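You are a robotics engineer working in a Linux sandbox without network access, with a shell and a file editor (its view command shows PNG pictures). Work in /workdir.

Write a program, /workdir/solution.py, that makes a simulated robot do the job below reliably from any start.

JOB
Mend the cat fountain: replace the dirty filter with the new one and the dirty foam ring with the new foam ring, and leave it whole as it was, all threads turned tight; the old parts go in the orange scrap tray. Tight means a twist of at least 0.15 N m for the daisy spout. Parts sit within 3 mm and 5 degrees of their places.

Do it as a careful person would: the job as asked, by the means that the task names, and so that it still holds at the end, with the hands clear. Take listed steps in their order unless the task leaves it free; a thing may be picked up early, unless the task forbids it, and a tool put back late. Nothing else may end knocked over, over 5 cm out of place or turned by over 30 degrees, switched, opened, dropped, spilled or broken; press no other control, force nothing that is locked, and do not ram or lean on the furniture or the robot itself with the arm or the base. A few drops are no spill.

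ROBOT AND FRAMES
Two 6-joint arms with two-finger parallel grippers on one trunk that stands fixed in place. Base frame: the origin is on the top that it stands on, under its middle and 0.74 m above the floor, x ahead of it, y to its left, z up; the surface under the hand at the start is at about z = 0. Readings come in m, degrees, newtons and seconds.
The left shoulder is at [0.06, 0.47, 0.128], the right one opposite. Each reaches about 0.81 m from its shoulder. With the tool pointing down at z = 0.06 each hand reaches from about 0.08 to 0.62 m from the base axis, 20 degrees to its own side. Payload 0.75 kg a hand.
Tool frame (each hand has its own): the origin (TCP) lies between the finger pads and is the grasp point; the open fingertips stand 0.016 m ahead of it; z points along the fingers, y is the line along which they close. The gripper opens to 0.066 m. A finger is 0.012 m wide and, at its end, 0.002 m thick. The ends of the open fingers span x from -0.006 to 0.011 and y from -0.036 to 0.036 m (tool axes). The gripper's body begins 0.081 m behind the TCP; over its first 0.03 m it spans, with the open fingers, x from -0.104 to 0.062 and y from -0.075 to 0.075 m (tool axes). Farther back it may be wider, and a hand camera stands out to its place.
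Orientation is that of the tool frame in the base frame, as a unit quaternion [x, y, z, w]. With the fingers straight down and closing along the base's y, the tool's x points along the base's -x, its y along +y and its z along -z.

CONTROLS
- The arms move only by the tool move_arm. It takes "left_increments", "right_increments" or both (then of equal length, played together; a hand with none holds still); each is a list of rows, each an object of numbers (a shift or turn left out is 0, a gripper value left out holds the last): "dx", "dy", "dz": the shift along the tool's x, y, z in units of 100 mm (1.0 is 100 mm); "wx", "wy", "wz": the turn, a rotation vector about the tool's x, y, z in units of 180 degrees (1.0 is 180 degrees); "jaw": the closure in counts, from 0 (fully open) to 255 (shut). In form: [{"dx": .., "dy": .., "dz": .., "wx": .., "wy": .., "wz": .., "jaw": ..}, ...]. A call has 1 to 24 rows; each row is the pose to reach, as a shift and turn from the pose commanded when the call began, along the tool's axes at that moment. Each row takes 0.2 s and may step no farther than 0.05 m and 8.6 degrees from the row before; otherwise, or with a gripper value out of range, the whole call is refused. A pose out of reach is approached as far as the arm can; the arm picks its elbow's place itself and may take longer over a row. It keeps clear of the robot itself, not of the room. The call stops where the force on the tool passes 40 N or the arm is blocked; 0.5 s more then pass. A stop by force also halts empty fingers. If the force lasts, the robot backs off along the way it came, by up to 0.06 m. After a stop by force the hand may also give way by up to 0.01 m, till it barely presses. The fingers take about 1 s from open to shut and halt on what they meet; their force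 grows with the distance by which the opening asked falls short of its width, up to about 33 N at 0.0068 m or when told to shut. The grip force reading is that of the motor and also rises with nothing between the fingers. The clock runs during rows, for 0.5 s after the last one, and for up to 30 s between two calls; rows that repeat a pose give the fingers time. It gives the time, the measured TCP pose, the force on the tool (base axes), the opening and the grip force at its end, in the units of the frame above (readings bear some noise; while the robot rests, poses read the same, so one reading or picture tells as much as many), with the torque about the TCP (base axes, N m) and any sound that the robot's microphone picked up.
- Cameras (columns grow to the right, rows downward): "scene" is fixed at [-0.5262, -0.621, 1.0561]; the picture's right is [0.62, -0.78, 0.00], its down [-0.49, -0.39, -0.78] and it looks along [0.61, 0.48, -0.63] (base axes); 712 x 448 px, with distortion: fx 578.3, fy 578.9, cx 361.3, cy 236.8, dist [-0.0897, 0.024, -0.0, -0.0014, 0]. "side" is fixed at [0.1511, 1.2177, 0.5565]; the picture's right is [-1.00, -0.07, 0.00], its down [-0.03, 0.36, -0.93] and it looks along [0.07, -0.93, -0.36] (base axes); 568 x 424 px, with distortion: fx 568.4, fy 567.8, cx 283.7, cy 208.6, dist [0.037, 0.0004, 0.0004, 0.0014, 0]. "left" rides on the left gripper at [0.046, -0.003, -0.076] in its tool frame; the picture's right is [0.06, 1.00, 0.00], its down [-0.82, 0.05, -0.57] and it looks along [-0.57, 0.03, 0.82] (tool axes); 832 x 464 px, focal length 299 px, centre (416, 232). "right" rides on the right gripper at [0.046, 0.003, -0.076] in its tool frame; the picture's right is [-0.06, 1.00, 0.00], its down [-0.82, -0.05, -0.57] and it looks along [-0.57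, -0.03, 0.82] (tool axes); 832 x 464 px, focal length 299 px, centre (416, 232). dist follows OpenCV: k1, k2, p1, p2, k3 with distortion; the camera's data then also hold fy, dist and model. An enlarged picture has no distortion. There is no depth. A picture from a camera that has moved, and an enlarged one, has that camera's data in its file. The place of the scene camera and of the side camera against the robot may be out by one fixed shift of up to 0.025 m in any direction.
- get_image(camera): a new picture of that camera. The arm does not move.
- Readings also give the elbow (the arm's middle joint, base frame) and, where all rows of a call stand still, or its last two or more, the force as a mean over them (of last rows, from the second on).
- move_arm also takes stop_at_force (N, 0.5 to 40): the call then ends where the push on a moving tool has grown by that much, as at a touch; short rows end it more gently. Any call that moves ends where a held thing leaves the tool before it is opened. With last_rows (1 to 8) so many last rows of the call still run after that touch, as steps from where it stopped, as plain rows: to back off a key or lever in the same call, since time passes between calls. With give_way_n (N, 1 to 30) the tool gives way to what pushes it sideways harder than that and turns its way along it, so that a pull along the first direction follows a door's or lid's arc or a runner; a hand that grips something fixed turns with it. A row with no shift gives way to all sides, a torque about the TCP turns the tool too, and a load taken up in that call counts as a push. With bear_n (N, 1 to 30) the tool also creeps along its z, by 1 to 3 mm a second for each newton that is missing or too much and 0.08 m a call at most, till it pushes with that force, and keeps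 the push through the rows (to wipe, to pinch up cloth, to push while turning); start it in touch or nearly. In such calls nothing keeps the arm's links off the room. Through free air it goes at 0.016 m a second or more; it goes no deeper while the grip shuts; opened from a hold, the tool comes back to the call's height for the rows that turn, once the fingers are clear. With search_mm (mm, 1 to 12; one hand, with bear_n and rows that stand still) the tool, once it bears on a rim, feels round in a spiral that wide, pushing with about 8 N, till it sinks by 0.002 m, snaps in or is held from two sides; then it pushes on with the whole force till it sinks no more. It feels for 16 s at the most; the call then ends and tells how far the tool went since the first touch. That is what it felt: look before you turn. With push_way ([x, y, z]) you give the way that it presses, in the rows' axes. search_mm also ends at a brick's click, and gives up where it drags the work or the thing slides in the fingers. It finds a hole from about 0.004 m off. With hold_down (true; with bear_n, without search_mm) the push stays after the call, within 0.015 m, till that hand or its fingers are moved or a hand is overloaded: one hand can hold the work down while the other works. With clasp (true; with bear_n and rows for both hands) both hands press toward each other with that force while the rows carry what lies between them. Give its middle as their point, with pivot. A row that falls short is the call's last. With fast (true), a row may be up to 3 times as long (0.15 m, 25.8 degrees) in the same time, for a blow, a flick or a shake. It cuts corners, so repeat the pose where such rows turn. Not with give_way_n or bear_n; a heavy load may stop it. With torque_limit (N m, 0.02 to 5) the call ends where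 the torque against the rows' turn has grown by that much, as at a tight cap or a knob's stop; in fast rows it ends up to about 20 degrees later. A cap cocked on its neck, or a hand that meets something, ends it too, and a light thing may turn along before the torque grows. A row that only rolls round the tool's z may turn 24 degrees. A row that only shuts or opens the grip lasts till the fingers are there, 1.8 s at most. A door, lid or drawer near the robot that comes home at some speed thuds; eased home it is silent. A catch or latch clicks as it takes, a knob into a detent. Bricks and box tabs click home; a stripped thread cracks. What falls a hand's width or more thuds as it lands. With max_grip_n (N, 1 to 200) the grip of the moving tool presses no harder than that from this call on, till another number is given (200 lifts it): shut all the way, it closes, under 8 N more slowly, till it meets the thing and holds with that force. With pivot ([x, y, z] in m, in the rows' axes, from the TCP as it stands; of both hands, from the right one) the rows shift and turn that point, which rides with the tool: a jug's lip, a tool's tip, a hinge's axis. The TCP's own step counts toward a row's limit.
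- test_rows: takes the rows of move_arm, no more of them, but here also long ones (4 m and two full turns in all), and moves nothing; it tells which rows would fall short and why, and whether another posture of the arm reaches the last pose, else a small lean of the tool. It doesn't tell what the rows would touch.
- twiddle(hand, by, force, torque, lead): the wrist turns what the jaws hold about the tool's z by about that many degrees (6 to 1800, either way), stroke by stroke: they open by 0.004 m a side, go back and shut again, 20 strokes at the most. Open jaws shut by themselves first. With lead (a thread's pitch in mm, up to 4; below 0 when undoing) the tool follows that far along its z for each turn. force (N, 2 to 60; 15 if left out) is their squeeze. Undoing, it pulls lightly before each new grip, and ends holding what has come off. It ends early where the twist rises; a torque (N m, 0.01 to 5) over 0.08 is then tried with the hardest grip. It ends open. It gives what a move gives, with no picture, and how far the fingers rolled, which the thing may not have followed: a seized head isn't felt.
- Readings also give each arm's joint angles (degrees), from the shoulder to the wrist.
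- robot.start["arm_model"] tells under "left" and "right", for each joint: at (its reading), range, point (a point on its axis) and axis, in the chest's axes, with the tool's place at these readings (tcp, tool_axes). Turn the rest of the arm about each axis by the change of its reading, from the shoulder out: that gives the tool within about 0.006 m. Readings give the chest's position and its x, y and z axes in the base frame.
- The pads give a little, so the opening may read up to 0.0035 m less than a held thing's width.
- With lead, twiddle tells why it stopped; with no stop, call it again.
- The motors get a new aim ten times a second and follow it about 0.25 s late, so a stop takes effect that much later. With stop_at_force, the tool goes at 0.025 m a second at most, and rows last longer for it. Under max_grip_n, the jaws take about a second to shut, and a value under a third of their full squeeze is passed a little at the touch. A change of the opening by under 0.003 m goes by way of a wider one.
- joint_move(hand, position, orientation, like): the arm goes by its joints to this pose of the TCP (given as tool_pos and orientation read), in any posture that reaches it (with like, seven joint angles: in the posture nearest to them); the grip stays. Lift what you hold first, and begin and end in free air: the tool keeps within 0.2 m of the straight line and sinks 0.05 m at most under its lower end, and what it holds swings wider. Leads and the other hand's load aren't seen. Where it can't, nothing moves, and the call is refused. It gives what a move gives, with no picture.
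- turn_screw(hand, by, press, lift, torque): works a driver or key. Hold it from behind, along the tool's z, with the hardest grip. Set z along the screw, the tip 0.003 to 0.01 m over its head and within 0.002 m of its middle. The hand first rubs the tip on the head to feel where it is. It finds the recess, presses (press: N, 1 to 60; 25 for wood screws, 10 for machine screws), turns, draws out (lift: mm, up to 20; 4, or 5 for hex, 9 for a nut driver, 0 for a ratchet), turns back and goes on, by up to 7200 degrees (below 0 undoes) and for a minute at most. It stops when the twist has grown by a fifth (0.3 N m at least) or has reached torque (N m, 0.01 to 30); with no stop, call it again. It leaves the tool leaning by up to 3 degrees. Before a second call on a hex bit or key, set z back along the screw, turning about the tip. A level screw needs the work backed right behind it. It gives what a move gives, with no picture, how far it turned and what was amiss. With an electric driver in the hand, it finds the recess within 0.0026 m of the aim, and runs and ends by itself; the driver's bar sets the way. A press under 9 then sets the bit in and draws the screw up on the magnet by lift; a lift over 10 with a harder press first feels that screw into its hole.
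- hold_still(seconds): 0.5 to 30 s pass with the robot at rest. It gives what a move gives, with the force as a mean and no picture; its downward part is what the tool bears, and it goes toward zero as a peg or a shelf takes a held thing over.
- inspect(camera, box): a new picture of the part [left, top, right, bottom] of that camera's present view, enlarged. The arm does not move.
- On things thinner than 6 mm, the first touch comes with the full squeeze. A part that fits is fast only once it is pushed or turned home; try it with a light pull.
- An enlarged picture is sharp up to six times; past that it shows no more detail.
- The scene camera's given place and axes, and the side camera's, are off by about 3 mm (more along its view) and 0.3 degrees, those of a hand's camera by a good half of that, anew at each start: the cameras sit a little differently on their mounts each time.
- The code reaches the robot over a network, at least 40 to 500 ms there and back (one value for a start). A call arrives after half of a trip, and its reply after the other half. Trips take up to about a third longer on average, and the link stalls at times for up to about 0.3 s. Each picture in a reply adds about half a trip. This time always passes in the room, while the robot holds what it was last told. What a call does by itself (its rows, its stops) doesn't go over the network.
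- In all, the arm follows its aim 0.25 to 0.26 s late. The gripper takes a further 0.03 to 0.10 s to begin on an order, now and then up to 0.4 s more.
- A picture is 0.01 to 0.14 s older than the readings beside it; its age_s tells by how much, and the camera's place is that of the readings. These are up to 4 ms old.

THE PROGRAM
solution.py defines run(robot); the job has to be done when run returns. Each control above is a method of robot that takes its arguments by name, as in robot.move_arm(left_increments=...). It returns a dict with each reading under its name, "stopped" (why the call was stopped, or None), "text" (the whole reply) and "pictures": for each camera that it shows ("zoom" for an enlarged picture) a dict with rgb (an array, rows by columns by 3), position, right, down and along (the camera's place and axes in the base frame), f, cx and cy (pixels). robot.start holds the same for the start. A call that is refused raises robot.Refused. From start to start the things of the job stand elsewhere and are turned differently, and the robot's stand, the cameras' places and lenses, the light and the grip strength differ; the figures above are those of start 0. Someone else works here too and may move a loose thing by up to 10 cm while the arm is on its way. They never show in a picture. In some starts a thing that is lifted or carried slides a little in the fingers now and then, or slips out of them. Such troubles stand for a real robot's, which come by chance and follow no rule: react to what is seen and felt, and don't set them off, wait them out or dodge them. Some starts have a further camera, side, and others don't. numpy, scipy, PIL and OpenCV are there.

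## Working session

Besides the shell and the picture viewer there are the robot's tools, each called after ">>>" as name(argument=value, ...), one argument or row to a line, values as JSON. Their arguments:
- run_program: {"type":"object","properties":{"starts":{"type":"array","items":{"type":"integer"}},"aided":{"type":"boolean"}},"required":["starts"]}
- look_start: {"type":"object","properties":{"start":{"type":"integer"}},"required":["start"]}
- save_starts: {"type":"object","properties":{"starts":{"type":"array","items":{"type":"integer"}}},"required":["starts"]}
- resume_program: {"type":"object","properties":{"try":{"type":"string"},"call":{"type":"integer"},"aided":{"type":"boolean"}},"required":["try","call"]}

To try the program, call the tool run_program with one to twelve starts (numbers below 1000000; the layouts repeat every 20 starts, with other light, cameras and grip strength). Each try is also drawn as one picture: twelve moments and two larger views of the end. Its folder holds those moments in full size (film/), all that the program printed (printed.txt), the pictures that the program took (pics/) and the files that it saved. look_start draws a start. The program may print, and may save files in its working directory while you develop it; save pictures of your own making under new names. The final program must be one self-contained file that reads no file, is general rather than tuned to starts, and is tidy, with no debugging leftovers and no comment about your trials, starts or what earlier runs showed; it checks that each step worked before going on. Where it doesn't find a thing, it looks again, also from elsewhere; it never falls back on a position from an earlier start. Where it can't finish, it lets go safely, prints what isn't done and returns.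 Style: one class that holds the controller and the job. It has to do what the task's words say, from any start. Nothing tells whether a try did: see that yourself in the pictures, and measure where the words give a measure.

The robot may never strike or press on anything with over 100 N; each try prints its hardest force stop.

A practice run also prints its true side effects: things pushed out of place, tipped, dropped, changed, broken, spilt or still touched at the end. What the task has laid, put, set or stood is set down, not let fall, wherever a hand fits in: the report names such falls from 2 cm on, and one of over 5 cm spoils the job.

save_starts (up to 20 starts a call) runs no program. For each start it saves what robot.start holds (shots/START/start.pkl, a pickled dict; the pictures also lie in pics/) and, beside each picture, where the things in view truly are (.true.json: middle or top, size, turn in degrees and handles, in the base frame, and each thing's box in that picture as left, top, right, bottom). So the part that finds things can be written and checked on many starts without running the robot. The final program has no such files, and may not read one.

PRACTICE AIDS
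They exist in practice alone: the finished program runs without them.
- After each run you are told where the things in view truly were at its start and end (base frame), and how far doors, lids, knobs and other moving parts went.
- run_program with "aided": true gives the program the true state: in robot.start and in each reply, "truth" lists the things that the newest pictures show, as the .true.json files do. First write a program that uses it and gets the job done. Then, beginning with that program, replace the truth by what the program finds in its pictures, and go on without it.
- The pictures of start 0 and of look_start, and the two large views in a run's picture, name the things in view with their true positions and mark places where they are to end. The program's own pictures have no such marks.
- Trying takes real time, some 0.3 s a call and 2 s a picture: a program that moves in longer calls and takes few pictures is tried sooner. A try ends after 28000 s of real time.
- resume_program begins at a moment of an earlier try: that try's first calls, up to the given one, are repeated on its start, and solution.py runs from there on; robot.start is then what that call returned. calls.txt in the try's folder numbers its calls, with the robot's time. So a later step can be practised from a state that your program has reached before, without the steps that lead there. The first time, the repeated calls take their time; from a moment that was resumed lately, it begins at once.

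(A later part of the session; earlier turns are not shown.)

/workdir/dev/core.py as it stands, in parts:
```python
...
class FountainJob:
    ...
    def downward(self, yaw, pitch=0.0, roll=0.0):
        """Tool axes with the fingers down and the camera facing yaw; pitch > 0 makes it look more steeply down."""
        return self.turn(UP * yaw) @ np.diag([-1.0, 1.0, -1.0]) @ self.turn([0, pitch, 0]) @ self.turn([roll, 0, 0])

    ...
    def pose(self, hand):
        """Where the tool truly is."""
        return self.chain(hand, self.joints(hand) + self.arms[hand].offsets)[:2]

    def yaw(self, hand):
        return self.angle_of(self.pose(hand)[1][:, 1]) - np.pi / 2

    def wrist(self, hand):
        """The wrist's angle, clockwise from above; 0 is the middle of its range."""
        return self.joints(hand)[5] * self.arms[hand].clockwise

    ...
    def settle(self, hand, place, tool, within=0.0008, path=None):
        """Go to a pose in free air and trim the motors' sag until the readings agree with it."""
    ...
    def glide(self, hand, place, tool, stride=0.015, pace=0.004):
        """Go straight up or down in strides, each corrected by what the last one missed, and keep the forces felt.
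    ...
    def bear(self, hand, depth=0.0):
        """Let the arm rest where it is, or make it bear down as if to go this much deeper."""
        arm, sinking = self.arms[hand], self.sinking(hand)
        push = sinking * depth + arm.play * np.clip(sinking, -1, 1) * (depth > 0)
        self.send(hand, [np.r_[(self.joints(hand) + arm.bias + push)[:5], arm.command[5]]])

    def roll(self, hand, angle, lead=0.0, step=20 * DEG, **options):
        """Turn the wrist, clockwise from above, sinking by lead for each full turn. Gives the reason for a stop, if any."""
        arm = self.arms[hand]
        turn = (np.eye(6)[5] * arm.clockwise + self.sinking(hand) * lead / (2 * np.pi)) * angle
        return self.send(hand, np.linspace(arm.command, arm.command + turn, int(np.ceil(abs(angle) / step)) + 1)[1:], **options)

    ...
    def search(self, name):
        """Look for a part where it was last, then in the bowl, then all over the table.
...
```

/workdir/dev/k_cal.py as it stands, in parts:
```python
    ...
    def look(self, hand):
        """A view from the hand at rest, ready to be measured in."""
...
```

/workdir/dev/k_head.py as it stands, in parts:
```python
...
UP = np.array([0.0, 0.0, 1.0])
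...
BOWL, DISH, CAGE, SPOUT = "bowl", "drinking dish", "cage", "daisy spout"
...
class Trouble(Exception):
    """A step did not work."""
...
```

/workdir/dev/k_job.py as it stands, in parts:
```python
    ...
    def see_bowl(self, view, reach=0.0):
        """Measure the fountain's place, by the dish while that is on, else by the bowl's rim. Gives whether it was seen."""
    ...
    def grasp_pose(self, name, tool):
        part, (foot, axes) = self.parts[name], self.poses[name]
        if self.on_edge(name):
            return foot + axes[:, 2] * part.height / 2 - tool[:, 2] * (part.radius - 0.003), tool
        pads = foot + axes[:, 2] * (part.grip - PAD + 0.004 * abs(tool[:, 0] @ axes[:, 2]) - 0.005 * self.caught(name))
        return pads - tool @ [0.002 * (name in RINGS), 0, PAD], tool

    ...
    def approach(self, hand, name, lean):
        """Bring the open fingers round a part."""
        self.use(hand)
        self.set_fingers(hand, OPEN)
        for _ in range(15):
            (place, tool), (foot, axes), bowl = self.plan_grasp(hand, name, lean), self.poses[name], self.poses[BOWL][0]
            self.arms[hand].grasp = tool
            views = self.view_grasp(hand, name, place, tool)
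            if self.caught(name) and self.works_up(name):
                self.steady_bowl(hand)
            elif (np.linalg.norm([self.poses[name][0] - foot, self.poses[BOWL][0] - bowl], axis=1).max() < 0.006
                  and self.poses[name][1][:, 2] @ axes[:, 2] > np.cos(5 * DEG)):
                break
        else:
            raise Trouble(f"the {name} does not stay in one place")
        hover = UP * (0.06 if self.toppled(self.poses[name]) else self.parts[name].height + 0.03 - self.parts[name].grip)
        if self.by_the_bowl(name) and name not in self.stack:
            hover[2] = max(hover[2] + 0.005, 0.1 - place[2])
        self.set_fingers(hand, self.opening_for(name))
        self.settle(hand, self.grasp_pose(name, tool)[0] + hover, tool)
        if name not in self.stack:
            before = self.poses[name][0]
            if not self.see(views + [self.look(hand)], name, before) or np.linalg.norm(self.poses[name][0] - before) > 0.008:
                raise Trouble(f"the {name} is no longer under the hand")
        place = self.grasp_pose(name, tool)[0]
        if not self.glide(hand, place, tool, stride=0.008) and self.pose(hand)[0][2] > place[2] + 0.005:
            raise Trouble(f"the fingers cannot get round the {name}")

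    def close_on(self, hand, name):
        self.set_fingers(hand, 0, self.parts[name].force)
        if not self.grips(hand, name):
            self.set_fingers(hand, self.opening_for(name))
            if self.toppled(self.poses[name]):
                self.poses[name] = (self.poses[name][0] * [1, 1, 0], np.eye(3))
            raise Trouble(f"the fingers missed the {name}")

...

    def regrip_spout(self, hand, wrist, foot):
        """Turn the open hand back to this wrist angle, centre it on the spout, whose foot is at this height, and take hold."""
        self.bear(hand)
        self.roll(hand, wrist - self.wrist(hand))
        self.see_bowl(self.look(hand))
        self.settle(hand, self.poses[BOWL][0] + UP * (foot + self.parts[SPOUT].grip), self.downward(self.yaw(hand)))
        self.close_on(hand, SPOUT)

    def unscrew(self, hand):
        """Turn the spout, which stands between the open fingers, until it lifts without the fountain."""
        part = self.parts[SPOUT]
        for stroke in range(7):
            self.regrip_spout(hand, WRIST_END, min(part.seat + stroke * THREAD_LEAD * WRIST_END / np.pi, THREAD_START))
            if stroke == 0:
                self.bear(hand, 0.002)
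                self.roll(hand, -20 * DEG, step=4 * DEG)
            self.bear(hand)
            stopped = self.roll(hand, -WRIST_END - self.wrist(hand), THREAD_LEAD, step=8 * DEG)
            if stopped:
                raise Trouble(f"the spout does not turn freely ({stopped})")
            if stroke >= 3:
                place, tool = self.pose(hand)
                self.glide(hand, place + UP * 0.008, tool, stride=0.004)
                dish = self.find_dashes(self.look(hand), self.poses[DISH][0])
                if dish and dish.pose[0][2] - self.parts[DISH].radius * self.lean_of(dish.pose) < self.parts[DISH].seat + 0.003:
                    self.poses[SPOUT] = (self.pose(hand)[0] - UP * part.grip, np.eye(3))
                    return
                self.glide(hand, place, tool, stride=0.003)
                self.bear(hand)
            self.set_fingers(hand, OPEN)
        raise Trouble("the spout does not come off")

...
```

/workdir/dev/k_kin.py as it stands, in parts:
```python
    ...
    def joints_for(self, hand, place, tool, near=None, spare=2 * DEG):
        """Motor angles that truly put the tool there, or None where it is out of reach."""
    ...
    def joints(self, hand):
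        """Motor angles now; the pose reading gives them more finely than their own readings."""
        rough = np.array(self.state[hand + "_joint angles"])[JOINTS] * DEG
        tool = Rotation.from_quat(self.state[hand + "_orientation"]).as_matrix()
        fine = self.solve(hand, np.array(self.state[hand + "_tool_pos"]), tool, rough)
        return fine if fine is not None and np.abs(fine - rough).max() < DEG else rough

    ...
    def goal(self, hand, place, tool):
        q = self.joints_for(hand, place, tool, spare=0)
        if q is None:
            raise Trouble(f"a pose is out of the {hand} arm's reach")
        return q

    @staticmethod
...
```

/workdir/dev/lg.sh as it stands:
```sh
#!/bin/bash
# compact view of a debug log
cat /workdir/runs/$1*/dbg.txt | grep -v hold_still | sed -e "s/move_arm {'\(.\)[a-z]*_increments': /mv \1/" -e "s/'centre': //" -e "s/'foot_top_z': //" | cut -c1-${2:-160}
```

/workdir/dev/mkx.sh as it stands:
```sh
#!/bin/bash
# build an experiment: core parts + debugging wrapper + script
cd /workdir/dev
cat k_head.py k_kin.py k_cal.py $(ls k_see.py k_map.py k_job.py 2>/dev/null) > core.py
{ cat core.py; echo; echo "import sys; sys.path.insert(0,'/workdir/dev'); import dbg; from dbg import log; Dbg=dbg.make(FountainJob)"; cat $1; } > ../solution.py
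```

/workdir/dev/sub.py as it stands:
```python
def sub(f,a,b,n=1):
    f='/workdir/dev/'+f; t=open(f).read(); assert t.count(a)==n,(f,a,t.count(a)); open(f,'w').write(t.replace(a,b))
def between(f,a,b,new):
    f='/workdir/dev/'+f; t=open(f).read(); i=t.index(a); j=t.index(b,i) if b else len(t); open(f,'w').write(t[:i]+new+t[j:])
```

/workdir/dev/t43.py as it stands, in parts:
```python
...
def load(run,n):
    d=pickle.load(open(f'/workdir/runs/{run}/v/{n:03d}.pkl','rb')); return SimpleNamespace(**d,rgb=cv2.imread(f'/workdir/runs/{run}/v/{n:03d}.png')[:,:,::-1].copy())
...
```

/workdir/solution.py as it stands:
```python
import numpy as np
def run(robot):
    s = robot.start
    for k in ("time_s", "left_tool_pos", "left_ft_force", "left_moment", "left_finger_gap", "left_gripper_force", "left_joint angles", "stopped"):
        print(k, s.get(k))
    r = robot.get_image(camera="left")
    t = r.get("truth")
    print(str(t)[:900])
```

>>> resume_program(
  try="052_start523",
  call=130,
  aided=true,
)

```text
start 523: the program ran to its end; ended at 243 s after 1 calls; force stops 0; side effects: fount daisy is still touched; picture: runs/054_start523/film.png
truly, at the start (base frame, m): cat fountain middle [0.238, 0.094, 0.047], turned -87.0 degrees; new foam ring middle [0.075, 0.19, 0.009], turned -86.0 degrees; new filter middle [0.068, 0.29, 0.007], turned -86.0 degrees; drinking dish middle [0.238, 0.094, 0.084], turned -87.0 degrees; daisy spout middle [0.238, 0.094, 0.111], turned -87.0 degrees; orange scrap tray top [0.21, -0.26, 0.004], turned -90.0 degrees; leaflet middle [0.54, 0.017, 0.133], turned -102.0 degrees; orange scrap tray middle [0.21, -0.26, 0.013], turned -90.0 degrees
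truly, at the end (base frame, m): cat fountain middle [0.264, 0.087, 0.047], turned -109.0 degrees; new foam ring middle [0.075, 0.19, 0.009], turned -86.0 degrees; new filter middle [0.068, 0.29, 0.007], turned -86.0 degrees; drinking dish middle [0.264, 0.087, 0.084], turned -109.0 degrees; daisy spout middle [0.264, 0.087, 0.119], turned 80.0 degrees; orange scrap tray top [0.21, -0.26, 0.004], turned -90.0 degrees; leaflet middle [0.54, 0.017, 0.133], turned -102.0 degrees; orange scrap tray middle [0.21, -0.26, 0.013], turned -90.0 degrees; watering can middle [0.59, -0.46, 0.106], turned -90.0 degrees
time_s 242.2
left_tool_pos [0.2345, 0.0946, 0.1415]
left_ft_force [-1.7, 6.5, -4.3]
left_moment [-0.34, 0.0, 0.19]
left_finger_gap 0.066
left_gripper_force 0.1
left_joint angles [64.0, 11.7, 0.0, 91.6, 2.3, 75.9, 10.8]
stopped None
[{'name': 'cat fountain', 'centre': [0.264, 0.087, 0.047], 'size': [0.192, 0.192, 0.094], 'yaw': -109.0, 'tilt': 0, 'foot_top_z': [0.0, 0.094]}, {'name': 'new foam ring', 'centre': [0.075, 0.19, 0.009], 'size': [0.052, 0.052, 0.018], 'yaw': -86.0, 'tilt': 0, 'foot_top_z': [0.0, 0.018]}, {'name': 'new filter', 'centre': [0.068, 0.29, 0.007], 'size': [0.056, 0.056, 0.014], 'yaw': -86.0, 'tilt': 0, 'foot_top_z': [0.0, 0.014]}, {'name': 'drinking dish', 'centre': [0.264, 0.087, 0.084], 'size': [0.193, 0.193, 0.04], 'yaw': -109.0, 'tilt': 0, 'foot_top_z': [0.064, 0.104]}, {'name': 'daisy spout', 'centre': [0.264, 0.087, 0.119], 'size': [0.056, 0.056, 0.059], 'yaw': 80.0, 'tilt': 0, 'foot_top_z': [0.089, 0.149]}, {'name': 'orange scrap tray', 'top': [0.21, -0.26, 0.004], 'size': [0.158, 0.108], 'yaw': -90.0}, {'name': 'leaflet', 'centre': [0.54, 0.017, 0.133], 'size': [0.42, 0.193, 0.265], 'ya
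```

>>> resume_program(
  try="052_start523",
  call=131,
  aided=true,
)

```text
start 523: the program ran to its end; ended at 245 s after 1 calls; force stops 0; side effects: fount daisy is still touched; picture: runs/055_start523/film.png
truly, at the start (base frame, m): cat fountain middle [0.238, 0.094, 0.047], turned -87.0 degrees; new foam ring middle [0.075, 0.19, 0.009], turned -86.0 degrees; new filter middle [0.068, 0.29, 0.007], turned -86.0 degrees; drinking dish middle [0.238, 0.094, 0.084], turned -87.0 degrees; daisy spout middle [0.238, 0.094, 0.111], turned -87.0 degrees; orange scrap tray top [0.21, -0.26, 0.004], turned -90.0 degrees; leaflet middle [0.54, 0.017, 0.133], turned -102.0 degrees; orange scrap tray middle [0.21, -0.26, 0.013], turned -90.0 degrees
truly, at the end (base frame, m): cat fountain middle [0.192, 0.054, 0.047], turned -110.0 degrees; new foam ring middle [0.075, 0.19, 0.009], turned -86.0 degrees; new filter middle [0.068, 0.29, 0.007], turned -86.0 degrees; drinking dish middle [0.192, 0.054, 0.084], turned -110.0 degrees; daisy spout middle [0.192, 0.054, 0.119], turned 57.0 degrees; orange scrap tray top [0.21, -0.26, 0.004], turned -90.0 degrees; leaflet middle [0.54, 0.017, 0.133], turned -102.0 degrees; orange scrap tray middle [0.21, -0.26, 0.013], turned -90.0 degrees; watering can middle [0.59, -0.46, 0.106], turned -90.0 degrees
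time_s 244.7
left_tool_pos [0.2388, 0.0947, 0.1424]
left_ft_force [4.5, -0.4, 0.2]
left_moment [0.14, 0.32, 0.14]
left_finger_gap 0.0654
left_gripper_force 0.1
left_joint angles [63.6, 11.6, 0.0, 91.5, 1.9, 75.6, -144.6]
stopped None
[{'name': 'cat fountain', 'centre': [0.192, 0.054, 0.047], 'size': [0.192, 0.192, 0.094], 'yaw': -110.0, 'tilt': 0, 'foot_top_z': [0.0, 0.094]}, {'name': 'new foam ring', 'centre': [0.075, 0.19, 0.009], 'size': [0.052, 0.052, 0.018], 'yaw': -86.0, 'tilt': 0, 'foot_top_z': [0.0, 0.018]}, {'name': 'new filter', 'centre': [0.068, 0.29, 0.007], 'size': [0.056, 0.056, 0.014], 'yaw': -86.0, 'tilt': 0, 'foot_top_z': [0.0, 0.014]}, {'name': 'drinking dish', 'centre': [0.192, 0.054, 0.084], 'size': [0.193, 0.193, 0.04], 'yaw': -110.0, 'tilt': 0, 'foot_top_z': [0.064, 0.104]}, {'name': 'daisy spout', 'centre': [0.192, 0.054, 0.119], 'size': [0.056, 0.056, 0.059], 'yaw': 57.0, 'tilt': 0, 'foot_top_z': [0.089, 0.148]}, {'name': 'orange scrap tray', 'top': [0.21, -0.26, 0.004], 'size': [0.158, 0.108], 'yaw': -90.0}, {'name': 'leaflet', 'centre': [0.54, 0.017, 0.133], 'size': [0.42, 0.193, 0.265], 'ya
```

```bash
cd /workdir; cp dev/fallback_051.py solution.py; dev/lg.sh 050_start484 150 | grep -n -A48 -m1 "> unscrew" | cut -c1-160; cat dev/dbg.py | head -120
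```

```text
160:> unscrew left t=161
161-#92 t=162 mv l1} p [278.8  89.4 136.4] tilt [-0.  0.] yaw -60 F [2.9, -6.2, 1.7] Mz -0.01 gap 66.0 0.1 
162-#93 t=164 mv l9} p [279.   89.3 136.8] tilt [ 0.1 -0.1] yaw -224 F [-1.0, 2.7, -3.5] Mz 0.03 gap 66.0 0.1 
163-#95 look left
164-  dashes (6, [280.5, 90.5, 64.0], '0.1')
165-#96 t=169 mv l8} p [279.6  90.7 134.7] tilt [-0.2  0.4] yaw -224 F [0.3, -0.4, -2.4] Mz 0.01 gap 66.0 0.1 
166-#97 t=171 mv l8} p [281.4  89.9 134.9] tilt [ 0.1 -0.1] yaw -224 F [4.0, -7.2, 0.0] Mz -0.01 gap 66.0 0.1 
167-#98 t=174 mv l8} p [278.9  92.5 136.6] tilt [-0.1  0.3] yaw -225 F [-0.2, 0.8, -2.8] Mz -0.01 gap 66.0 0.1 
168-#99 t=176 mv l8} p [281.4  89.3 137.4] tilt [ 0.2 -0.3] yaw -224 F [3.7, -7.5, 1.3] Mz -0.03 gap 66.0 0.0 
169-#100 t=178 mv l2, 'max_grip_n': 33} p [280.6  88.9 137.6] tilt [-0.  -0.5] yaw -224 F [-2.6, 3.5, -2.2] Mz 0.01 gap 54.7 27.8 
170-#101 t=179 mv l1} p [280.8  89.1 137.5] tilt [ 0.2 -0.7] yaw -224 F [4.1, -7.6, 11.0] Mz 0.04 gap 54.7 28.2 
171-#102 t=181 mv l5} p [281.   89.4 137.6] tilt [ 0.2 -0.8] yaw -205 F [-1.1, 1.2, 7.6] Mz -0.06 gap 54.7 27.6 
172-#103 t=182 mv l1} p [280.9  89.4 137.6] tilt [ 0.2 -0.8] yaw -205 F [2.5, -5.0, -0.6] Mz -0.05 gap 54.7 28.1 
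173-#104 t=187 mv l21} p [278.7  88.4 138.9] tilt [ 0.3 -0.8] yaw -38 F [-2.9, 1.9, -3.3] Mz -0.03 gap 54.7 28.0 
174-#105 t=191 mv l18} p [281.3  88.6 139.9] tilt [ 0.4 -0.9] yaw -255 F [-0.8, 0.6, -5.0] Mz -0.06 gap 54.7 27.7 
175-#106 t=193 mv l2, 'max_grip_n': 200} p [281.3  88.7 139.9] tilt [ 0.4 -0.9] yaw -255 F [-1.5, 2.9, -2.6] Mz -0.04 gap 66.1 0.1 
176-#107 t=194 mv l1} p [281.1  88.3 140. ] tilt [ 0.4 -1.2] yaw -255 F [3.8, -5.2, 1.3] Mz -0.06 gap 66.1 0.1 
177-#108 t=197 mv l8} p [281.2  88.2 140.3] tilt [ 0.5 -1.2] yaw -49 F [1.7, -5.7, 0.8] Mz 0.02 gap 66.1 0.0 
178-#109 t=199 mv l8} p [281.1  88.3 140.4] tilt [ 0.4 -1.1] yaw -204 F [1.2, -2.7, -1.9] Mz 0.0 gap 66.1 0.1 
179-#110 t=200 mv l1} p [281.1  88.7 140.5] tilt [ 0.4 -1. ] yaw -224 F [0.7, -2.0, -1.2] Mz -0.03 gap 66.1 0.1 
180-#112 look left
181-  dashes (7, [281.5, 90.6, 64.0], '0.3')
182-#113 t=205 mv l8} p [281.2  89.6 136.5] tilt [-0.1 -0.1] yaw -224 F [3.5, -6.6, 0.4] Mz -0.01 gap 66.1 0.0 
183-#114 t=207 mv l8} p [280.9  91.  137.9] tilt [-0.2  0.1] yaw -224 F [0.7, -1.4, -3.2] Mz 0.03 gap 66.1 0.0 
184-#115 t=209 mv l2, 'max_grip_n': 33} p [280.4  90.8 138.1] tilt [-0.2 -0. ] yaw -224 F [-3.3, 2.6, -3.3] Mz 0.05 gap 54.7 27.7 
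185-#116 t=210 mv l1} p [280.4  90.8 138.1] tilt [-0.2 -0. ] yaw -224 F [-2.0, 3.2, -2.4] Mz 0.03 gap 54.7 28.3 
186-#117 t=216 mv l21} p [281.1  89.9 139.5] tilt [ 0.2 -0.1] yaw -60 F [5.5, -8.9, 0.0] Mz -0.05 gap 54.7 27.6 
187-#118 t=221 mv l21} p [280.5  91.  141.1] tilt [-0.2  0.1] yaw -255 F [-3.3, 4.3, -7.7] Mz -0.07 gap 54.7 28.1 
188-#119 t=223 mv l2, 'max_grip_n': 200} p [280.3  91.  141. ] tilt [-0.1  0.2] yaw -255 F [-1.5, 3.3, -2.7] Mz -0.01 gap 66.2 0.0 
189-#120 t=224 mv l1} p [280.3  91.3 141.2] tilt [-0.3  0.2] yaw -255 F [-1.6, 1.4, -3.8] Mz -0.03 gap 66.2 0.1 
190-#121 t=226 mv l8} p [280.2  92.3 141.6] tilt [-0.2  0.3] yaw -49 F [-5.1, 7.1, -5.4] Mz 0.01 gap 66.2 0.1 
191-#122 t=229 mv l8} p [280.2  92.2 142.1] tilt [-0.1  0.4] yaw -204 F [1.8, -2.4, -1.1] Mz 0.03 gap 66.2 0.1 
192-#123 t=230 mv l1} p [280.4  92.  142.4] tilt [-0.2  0.4] yaw -223 F [-3.6, 6.2, -6.7] Mz 0.0 gap 66.2 0.1 
193-#125 look left
194-  dashes (6, [280.7, 91.3, 64.0], '0.2')
195-#126 t=235 mv l8} p [281.5  91.7 141.6] tilt [0.1 0.1] yaw -224 F [4.2, -7.4, 1.1] Mz 0.01 gap 66.2 0.1 
196-#127 t=237 mv l8} p [280.4  90.7 142.8] tilt [ 0.1 -0.3] yaw -224 F [0.9, -2.3, -2.2] Mz 0.01 gap 66.2 0.0 
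197-#128 t=239 mv l2, 'max_grip_n': 33} p [279.9  91.  143.1] tilt [-0.1 -0.1] yaw -224 F [-3.0, 4.6, -1.6] Mz 0.06 gap 54.4 27.8 
198-#129 t=240 mv l1} p [279.9  91.  143.1] tilt [-0.1 -0.1] yaw -224 F [-2.6, 3.2, -1.9] Mz -0.03 gap 54.4 27.4 
199-#130 t=245 mv l21} p [280.1  91.4 144.6] tilt [ 0.1 -0. ] yaw -60 F [-0.1, -2.3, 0.6] Mz -0.07 gap 54.4 27.3 
200-#131 t=250 mv l21} p [279.6  91.7 146. ] tilt [-0.   0.1] yaw -255 F [-1.6, 0.1, -2.9] Mz -0.09 gap 54.4 27.3 
201-#132 t=252 mv l2, 'max_grip_n': 200} p [279.3  91.7 146. ] tilt [-0.   0.1] yaw -255 F [-1.7, 3.9, -2.0] Mz -0.03 gap 66.2 0.0 
202-#133 t=253 mv l1} p [279.4  92.2 146.1] tilt [-0.   0.3] yaw -255 F [0.6, 0.0, -3.1] Mz -0.04 gap 66.2 0.1 
203-#134 t=256 mv l8} p [279.2  92.9 146.6] tilt [-0.2  0.3] yaw -49 F [-0.8, 0.6, -3.7] Mz 0.02 gap 66.2 0.1 
204-#135 t=258 mv l8} p [280.2  91.6 146.6] tilt [ 0.1 -0. ] yaw -204 F [2.6, -4.8, -0.4] Mz -0.02 gap 66.2 0.0 
205-#136 t=259 mv l1} p [280.2  91.6 146.6] tilt [ 0.1 -0. ] yaw -224 F [1.8, -2.1, -0.6] Mz -0.02 gap 66.2 0.0 
206-#138 look left
207-  dashes (6, [279.9, 91.9, 64.1], '0.1')
208-#139 t=264 mv l8} p [280.6  91.4 142.6] tilt [-0.1  0.2] yaw -224 F [6.4, -7.6, 0.4] Mz -0.02 gap 66.2 0.0 
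import pickle, sys, glob, os, copy
import numpy as np, cv2
from types import SimpleNamespace
np.set_printoptions(precision=4,suppress=True,linewidth=200)
LOG=None
def log(*a):
    global LOG
    if LOG is None: LOG=open('dbg.txt','a',buffering=1)
    print(*a,file=LOG)
def make(Base):
    class Dbg(Base):
        def __init__(s,robot,resume=None):
            s.truths={}; s.views=[]
            if resume:
                d=pickle.load(open(resume,'rb')); Base.__init__(s,SimpleNamespace(start=pickle.load(open('/workdir/shots/0/start.pkl','rb')))); s.__dict__.update(d); s.robot=robot; s.views=[]; s.parts={n:s.new_part(**f) for n,f in Base.__init__.__globals__['PARTS'].items()}
                if 'left_tool_pos' in robot.start: s.state=robot.start
            else:
                s.ncall=0; Base.__init__(s,robot)
            s.take(robot.start)
        def take(s,r):
            for t in r.get('truth') or []: s.truths[t['name']+('' if 'centre' in t else ' top')]=t
        def call(s,control,**kw):
            r=Base.call(s,control,**kw); s.ncall+=1; s.take(r)
            h=kw.get('hand') or ('left' if 'left_increments' in kw else 'right' if 'right_increments' in kw else None)
            ex={k:v for k,v in r.items() if k not in('text','pictures','truth','time_s','taken') and not k.startswith(('left_','right_','chest','left joints','right joints')) and v is not None}
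            short={k:(len(v) if k.endswith('increments') else v) for k,v in kw.items()}
            if h and control!='test_rows':
                p,R=s.pose(h); tilt=np.degrees(R[:2,2])
                log(f'#{s.ncall} t={r["time_s"]:.0f}',control,short,'p',np.round(p*1e3,1),'tilt',tilt.round(1),'yaw %.0f'%np.degrees(s.yaw(h)),'F',r[h+'_ft_force'],'Mz',r[h+'_moment'][2],'gap %.1f'%(r[h+'_finger_gap']*1e3),r[h+'_gripper_force'],ex or '')
            elif control=='hold_still' and getattr(s,'loose',None) and s.truths and kw['seconds']>1:
                r2=s.robot.get_image(camera=s.loose[0]); s.ncall+=1; s.take(r2); b=s.truths['cat fountain']; t=s.truths[s.loose[1]]; p,R=s.pose(s.loose[0])
                log('  % bowl',b['centre'],b.get('tilt'),b.get('yaw'),'ring',t['centre'],t.get('tilt'),'in',(R.T@(t['centre']-p)*1e3).round(),'z %.1f gap %.1f'%(p[2]*1e3,s.gap(s.loose[0])*1e3),r[s.loose[0]+'_ft_force'][2])
            elif control not in('get_image','test_rows'): log(f'#{s.ncall}',control,short,ex or '')
            return r
        def send(s,h,commands,**o):
            q0=s.joints(h); r=Base.send(s,h,commands,**o); a=s.arms[h]
            pickle.dump((s.ncall,h,q0,a.command,s.joints(h),a.bias,a.play,s.state[h+'_ft_force'],s.state[h+'_moment'],len(commands),a.holds,r),open('dyn.pkl','ab')); return r
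        def snapshot(s,hand):
            v=Base.snapshot(s,hand); v.n=s.ncall; v.truth=copy.deepcopy(s.truths); s.keep(v); log(f'#{s.ncall} look',hand); return v
        def fit_arm(s,h,S):
            r=Base.fit_arm(s,h,S); log('   fit',h,len(S),len(S[-1].pixels),'%.2f'%r[0],r[1]); return r
        def keep(s,v):
            os.makedirs('v',exist_ok=True); d=dict(v.__dict__); d.pop('rgb'); pickle.dump(d,open(f'v/{v.n:03d}.pkl','wb')); cv2.imwrite(f'v/{v.n:03d}.png',v.rgb[:,:,::-1],[cv2.IMWRITE_PNG_COMPRESSION,1])
        def checkpoint(s,tag=''):
            d={k:v for k,v in s.__dict__.items() if k not in('robot','views','parts')}; d['state']={k:v for k,v in s.state.items() if k!='pictures'}; d['room']=None if s.room is None else s.room.astype(np.float32)
            pickle.dump(d,open(f'ck{s.ncall}.pkl','wb')); log('CHECKPOINT',s.ncall,tag)
        def tell(s,*names):
            for n in names:
                t=s.truths.get(n); log('   truth',n,t and {k:t[k] for k in('centre','size','yaw','tilt','foot_top_z') if k in t})
        def zoom(s,cam,point,r,tag):
            from lib0 import project
            p=s.call('get_image',camera=cam)['pictures'][cam]; u=project(p,np.array(point,float))[0]; k=p['f']*r/np.linalg.norm(point-p['position'])
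            H,W=p['rgb'].shape[:2]; box=[int(max(0,u[0]-k*W/H)),int(max(0,u[1]-k)),int(min(W,u[0]+k*W/H)),int(min(H,u[1]+k))]
            z=s.call('inspect',camera=cam,box=box)['pictures']['zoom']; cv2.imwrite(f'z_{tag}.png',z['rgb'][:,:,::-1]); return z
        TN={'bowl':'cat fountain','cage':'filter cage'}
        def true(s,n):
            t=s.truths.get(s.TN.get(n,n)); return None if t is None else np.r_[t['centre'][:2],t['foot_top_z'][0]]
        def cmp(s,n,tag=''):
            t=s.true(n); T=s.truths.get(s.TN.get(n,n),{})
            if n in s.poses: log('  ~',tag,n,(s.poses[n][0]*1e3).round(1),'lean %.1f'%np.degrees(s.lean_of(s.poses[n])),'err',None if t is None else ((s.poses[n][0]-t)*1e3).round(1),'true tilt',T.get('tilt'),'yaw',T.get('yaw'))
        def best_fit(s,views,name,guesses,reach):
            f=Base.best_fit(s,views,name,guesses,reach)
            if f or len(guesses)<5: log('  fit',name,len(views),len(guesses),f and ('sup %.2f n %d like %.2f'%(f.support,f.count,f.likeness),(f.pose[0]*1e3).round(1).tolist(),'%.1f'%np.degrees(s.lean_of(f.pose))))
            return f
        def find_dashes(s,v,level):
            f=Base.find_dashes(s,v,level)
            if s.main: log('  dashes',f and (len(f.pixels),(f.pose[0]*1e3).round(1).tolist(),'%.1f'%np.degrees(s.lean_of(f.pose))))
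            return f
        def see(s,views,name,*a):
            r=Base.see(s,views,name,*a); s.cmp(name,'see %s'%r); return r
        def see_held(s,h):
            v=Base.see_held(s,h); a=s.arms[h]; s.cmp(a.holds,'held'); log('  in_hand',(a.in_hand[0]*1e3).round(1),np.degrees(a.in_hand[1][:2,2]).round(1)); return v
        def see_tray(s,views):
            r=Base.see_tray(s,views); t=s.truths.get('orange scrap tray',{}); log('  ~ tray',r,s.tray and (s.tray[0],round(np.degrees(s.angle_of(s.tray[1][:,0])))),t.get('centre'),t.get('yaw')); return r
        def glide(s,h,place,tool,**k):
            r=Base.glide(s,h,place,tool,**k); log('  glide',r,((s.pose(h)[0]-place)*1e3).round(1)); return r
        def lower(s,*a):
            r=Base.lower(s,*a); log('  LOWER %.1f'%(r*1e3)); return r
        def easiest(s,hand,name,opening,choices):
            i=Base.easiest(s,hand,name,opening,choices); p,R=choices[i][:2]; log('  easiest',hand,name,(p*1e3).round(),'yaw %.0f'%np.degrees(s.angle_of(R[:,1])-np.pi/2),'z',R[:,2].round(2),'crowd %.2f'%s.crowding(name,s.hand_points(opening),p,R)); return i
        def ease_out(s,h,n):
            s.loose=(h,n); log('@ LOOSE',n,f'#{s.ncall}')
            try: Base.ease_out(s,h,n)
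            finally: s.loose=None
        def pull(s,h):
            r=Base.pull(s,h); log('  % pull',r); return r
        def seated(s,v,n,*a):
            r=Base.seated(s,v,n,*a); log('  SEATED' if r else '@ NOT SEATED',n); return r
        def look(s,h):
            v=Base.look(s,h)
            if getattr(s,'loose',None) and s.truths:
                b=s.truths['cat fountain']; r=s.truths[s.loose[1]]; d=np.array(r['centre'])-b['centre']
                log('  % bowl',b['centre'],b.get('tilt'),b.get('yaw'),'ring',r['centre'],r.get('tilt'),r.get('yaw'),'r %.0f'%(np.hypot(*d[:2])*1e3),'tcp',(s.pose(h)[0]*1e3).round(1),'gap %.1f'%(s.gap(h)*1e3))
            return v
        def free_hands(s):
            import traceback; log('@ RETRY'); Base.free_hands(s)
    for n in('approach','pick','set_down','slip_on','recover','steady_bowl','search','screw','unscrew','tighten','release','find_tray'):
        def w(s,*a,_n=n,_f=getattr(Base,n),**k):
            log('>',_n,*[x for x in a if isinstance(x,str)],f't={s.state["time_s"]:.0f}')
            try: return _f(s,*a,**k)
            except Exception as e:
                if not getattr(e,'told',0): log('@ TROUBLE in',_n,f'#{s.ncall}',repr(e)); e.told=1
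                raise
        setattr(Dbg,n,w)
    return Dbg
```

```bash
cd /workdir; cat dev/x13.py
```

```text
def run(robot):
    import time, traceback
    resume=open('/workdir/dev/resume.txt').read().split() if robot.start['time_s']>1 else None
    s=Dbg(robot,resume and resume[0]); first=getattr(s,'next_step',0); last=int(resume[1]) if resume and len(resume)>1 else 99
    for i,(what,step,*args) in enumerate(s.steps()):
        if i<first or i>last: continue
        log('@ STEP',i,what,f'#{s.ncall} t={s.state["time_s"]:.0f} cpu={time.process_time():.0f} {time.strftime("%H:%M")}')
        try: s.attempt(step,*args)
        except Exception as e:
            log('@ FAILED',traceback.format_exc()); print('failed',what,repr(e)); return
        s.next_step=i+1; s.checkpoint(what)
    s.withdraw()
    log('@ DONE',s.state['time_s'],time.process_time())
    for n in ('cat fountain','daisy spout','drinking dish','filter cage','new filter','new foam ring','dirty filter','dirty foam ring'): s.tell(n)
```

```bash
cd /workdir; cat > dev/t52.py <<'EOF'
import re,glob,sys,numpy as np
rows=[]
for f in sorted(sum([glob.glob(f'/workdir/runs/{r}_start*/dbg.txt') for r in sys.argv[1:]],[])):
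    mode=None; last=None; ps=[]; held=[]
    for l in open(f):
        if l.startswith('> '): mode=l.split()[1] if l.split()[1] in('unscrew','screw') else (mode if l.split()[1]=='tighten' else None); last=None if l.split()[1]!='tighten' else last; ps=[]
        if not mode: continue
        m=re.search(r'^#(\d+).* p \[(.*?)\] tilt \[(.*?)\].* gap (\S+)',l)
        if m:
            p=np.array(m[2].split(),float); 
            if float(m[4])>64: ps.append((int(m[1]),p))
            else: ps=[]; held=p
        m=re.search(r'dashes \((\d+), \[(.*?)\]',l)
        if m:
            b=np.array(m[2].split(','),float)
            if last is not None and ps and ps[-1][1][2]<152:
                rows.append((f.split('/')[3],mode,ps[0][0],np.linalg.norm((b-last)[:2]),np.linalg.norm((held-b)[:2]),[round(float(np.linalg.norm((p-b)[:2])),1) for _,p in ps]))
            last=b; ps=[]
print(len(rows))
for mode in('unscrew','screw'):
    R=[r for r in rows if r[1]==mode]
    print(mode,'shift',np.percentile([r[3] for r in R],[50,90,99,100]).round(1),'held off',np.percentile([r[4] for r in R],[50,90,99,100]).round(1),'open off',np.percentile([r[5][0] for r in R],[50,90,99,100]),'max off',np.percentile([max(r[5]) for r in R],[50,90,99,100]))
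    for r in sorted(R,key=lambda r:-max(r[5]))[:6]+sorted(R,key=lambda r:-r[3])[:5]: print('  ',r[:3],'%.1f %.1f'%r[3:5],r[5])
EOF
ls runs | cut -c1-3 | uniq | tr '\n' ' '; python dev/t52.py 041 042 044 045 046 049 050
```

```text
002 003 004 005 006 007 008 009 010 011 012 013 014 015 016 017 018 019 020 021 022 023 024 025 026 027 028 029 030 031 032 033 034 035 036 037 038 039 040 041 042 043 044 045 046 047 048 049 050 051 052 053 054 055 337
unscrew shift [0.7 2.3 5.2 6.7] held off [0.9 1.5 2.5 2.7] open off [0.9   1.7   3.565 5.3  ] max off [1.3   2.3   4.265 5.3  ]
   ('041_start306', 'unscrew', 170) 6.7 2.6 [5.3, 5.3, 5.1, 4.6, 4.6]
   ('041_start318', 'unscrew', 102) 4.0 2.7 [4.1, 4.2, 4.4, 4.0, 4.0]
   ('041_start314', 'unscrew', 106) 5.2 2.1 [3.6, 3.5, 3.5, 4.3, 4.0]
   ('044_start403', 'unscrew', 120) 0.1 1.2 [1.8, 2.0, 3.5, 3.6, 3.8]
   ('045_start413', 'unscrew', 95) 0.9 1.1 [1.0, 1.6, 3.4, 2.3, 2.6]
   ('050_start450', 'unscrew', 121) 1.7 0.8 [2.5, 3.1, 2.9, 3.4, 3.4]
   ('041_start306', 'unscrew', 170) 6.7 2.6 [5.3, 5.3, 5.1, 4.6, 4.6]
   ('050_start488', 'unscrew', 107) 5.9 2.1 [3.1, 3.4, 2.7, 2.5, 2.5]
   ('041_start314', 'unscrew', 106) 5.2 2.1 [3.6, 3.5, 3.5, 4.3, 4.0]
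   ('049_start488', 'unscrew', 107) 5.0 1.7 [2.2, 2.5, 2.5, 2.1, 2.6]
   ('041_start318', 'unscrew', 102) 4.0 2.7 [4.1, 4.2, 4.4, 4.0, 4.0]
screw shift [0.7 3.1 4.9 6.1] held off [1.1 1.9 2.8 2.9] open off [1.2   2.    3.372 3.5  ] max off [1.7   2.62  3.872 4.9  ]
   ('045_start418', 'screw', 852) 2.3 2.8 [3.5, 4.6, 4.9, 4.9, 4.7]
   ('044_start403', 'screw', 812) 1.0 2.4 [3.4, 3.5, 3.5, 3.9, 3.8]
   ('045_start418', 'screw', 869) 3.9 2.9 [3.0, 3.0, 3.8, 3.6, 3.7]
   ('049_start469', 'screw', 884) 2.6 1.8 [2.5, 3.4, 2.9, 3.6, 3.5]
   ('046_start452', 'screw', 941) 1.6 1.0 [1.3, 3.2, 2.9, 3.4, 3.4]
   ('045_start422', 'screw', 713) 2.1 2.8 [3.3, 3.2, 2.9, 3.1, 3.2]
   ('049_start488', 'screw', 1067) 6.1 1.3 [1.1, 1.0, 1.1, 1.0, 0.8]
   ('050_start484', 'screw', 771) 5.0 1.5 [1.6, 2.6, 2.2, 1.9, 2.0]
   ('041_start314', 'screw', 742) 4.6 0.3 [0.5, 0.4, 1.6, 1.2, 1.3]
   ('045_start414', 'screw', 798) 4.4 1.6 [1.5, 1.5, 2.2, 1.2, 0.8]
   ('050_start482', 'screw', 707) 4.2 1.8 [1.8, 1.8, 2.5, 2.0, 2.0]
```

```bash
cd /workdir/dev; for f in k_*.py; do cp $f v8_${f#k_}; done; cat > p15.py <<'EOF'
from sub import sub, between
sub('k_job.py','''        place = self.grasp_pose(name, tool)[0]
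        if not self.glide(hand, place, tool, stride=0.008) and self.pose(hand)[0][2] > place[2] + 0.005:
            raise Trouble(f"the fingers cannot get round the {name}")
''','''        self.straddle(hand, name, *self.grasp_pose(name, tool))

    def straddle(self, hand, name, place, tool):
        if not self.glide(hand, place, tool, stride=0.008) and self.pose(hand)[0][2] > place[2] + 0.005:
            raise Trouble(f"the fingers cannot get round the {name}")
''')
between('k_job.py','    def regrip_spout(','    def unscrew(','''    def fountain_below(self, hand):
        """Measure the closed fountain, which should stand right under the hand. Gives its place."""
        self.see_bowl(self.look(hand))
        if np.linalg.norm((self.poses[BOWL][0] - self.pose(hand)[0])[:2]) > 0.015:
            raise Trouble("the fountain is no longer under the hand")
        return self.poses[BOWL][0]

    def regrip_spout(self, hand, wrist, foot):
        """Take hold of the spout, whose foot is at this height, at this wrist angle.
        The open fingers turn above the spout, where they cannot catch on its petals."""
        part, (place, tool) = self.parts[SPOUT], self.pose(hand)
        hover, grip = UP * (foot + part.height + 0.03), UP * (foot + part.grip)
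        self.bear(hand)
        self.glide(hand, place * [1, 1, 0] + hover, tool)
        self.roll(hand, wrist - self.wrist(hand))
        tool = self.downward(self.yaw(hand))
        self.settle(hand, self.fountain_below(hand) + hover, tool, within=0.0012)
        self.straddle(hand, SPOUT, self.poses[BOWL][0] + grip, tool)
        self.settle(hand, self.fountain_below(hand) + grip, tool)
        self.close_on(hand, SPOUT)

''')
EOF
python p15.py; ./mkx.sh x13.py; cd ..; python - <<'EOF'
import glob,re
n=t=0
for f in glob.glob('/workdir/runs/0[45]*_start*/dbg.txt'):
    mode=None
    for l in open(f):
        if l.startswith('> '): mode=l.split()[1]
        if mode in('screw','unscrew') and l.startswith('  dashes'): t+=1; n+='None' in l
print(n,t)
EOF
grep -h "cannot get round" runs/0[345]*/dbg.txt | cut -c1-140; python -c "
import pickle;s=pickle.load(open('shots/0/start.pkl','rb'));print(s['arm_model']['left']['range'])"
```

```text
2 545
@ TROUBLE in approach #462 Trouble('the fingers cannot get round the new foam ring')
@ TROUBLE in approach #545 Trouble('the fingers cannot get round the new filter')
@ TROUBLE in approach #565 Trouble('the fingers cannot get round the new filter')
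@ TROUBLE in approach #583 Trouble('the fingers cannot get round the new filter')
@ TROUBLE in approach #605 Trouble('the fingers cannot get round the new filter')
@ TROUBLE in approach #624 Trouble('the fingers cannot get round the new filter')
    raise Trouble(f"the fingers cannot get round the {name}")
<run_path>.Trouble: the fingers cannot get round the new filter
@ TROUBLE in approach #549 Trouble('the fingers cannot get round the dirty filter')
@ TROUBLE in approach #527 Trouble('the fingers cannot get round the dirty filter')
@ TROUBLE in approach #365 Trouble('the fingers cannot get round the daisy spout')
@ TROUBLE in approach #397 Trouble('the fingers cannot get round the daisy spout')
@ TROUBLE in approach #425 Trouble('the fingers cannot get round the daisy spout')
@ TROUBLE in approach #449 Trouble('the fingers cannot get round the daisy spout')
@ TROUBLE in approach #476 Trouble('the fingers cannot get round the daisy spout')
@ TROUBLE in approach #545 Trouble('the fingers cannot get round the daisy spout')
@ TROUBLE in approach #569 Trouble('the fingers cannot get round the daisy spout')
    raise Trouble(f"the fingers cannot get round the {name}")
<run_path>.Trouble: the fingers cannot get round the daisy spout
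[[-175.0, 175.0], [-104.0, 70.0], [0.0, 0.0], [2.0, 178.0], [-175.0, 175.0], [-105.0, 126.0], [-175.0, 175.0]]
```

```bash
cd /workdir/dev; cat > p16.py <<'EOF'
from sub import sub
sub('k_kin.py','''        q = self.joints_for(hand, place, tool, spare=0)
        if q is None:
            raise Trouble(f"a pose is out of the {hand} arm's reach")
        return q
''','''        for near in (None, self.joints(hand)):
            q = self.joints_for(hand, place, tool, near, spare=0)
            if q is not None:
                return q
        raise Trouble(f"a pose is out of the {hand} arm's reach")
''')
EOF
python p16.py; ./mkx.sh x13.py; python -c "import ast;ast.parse(open('/workdir/solution.py').read())"
```

```text
(no output)
```

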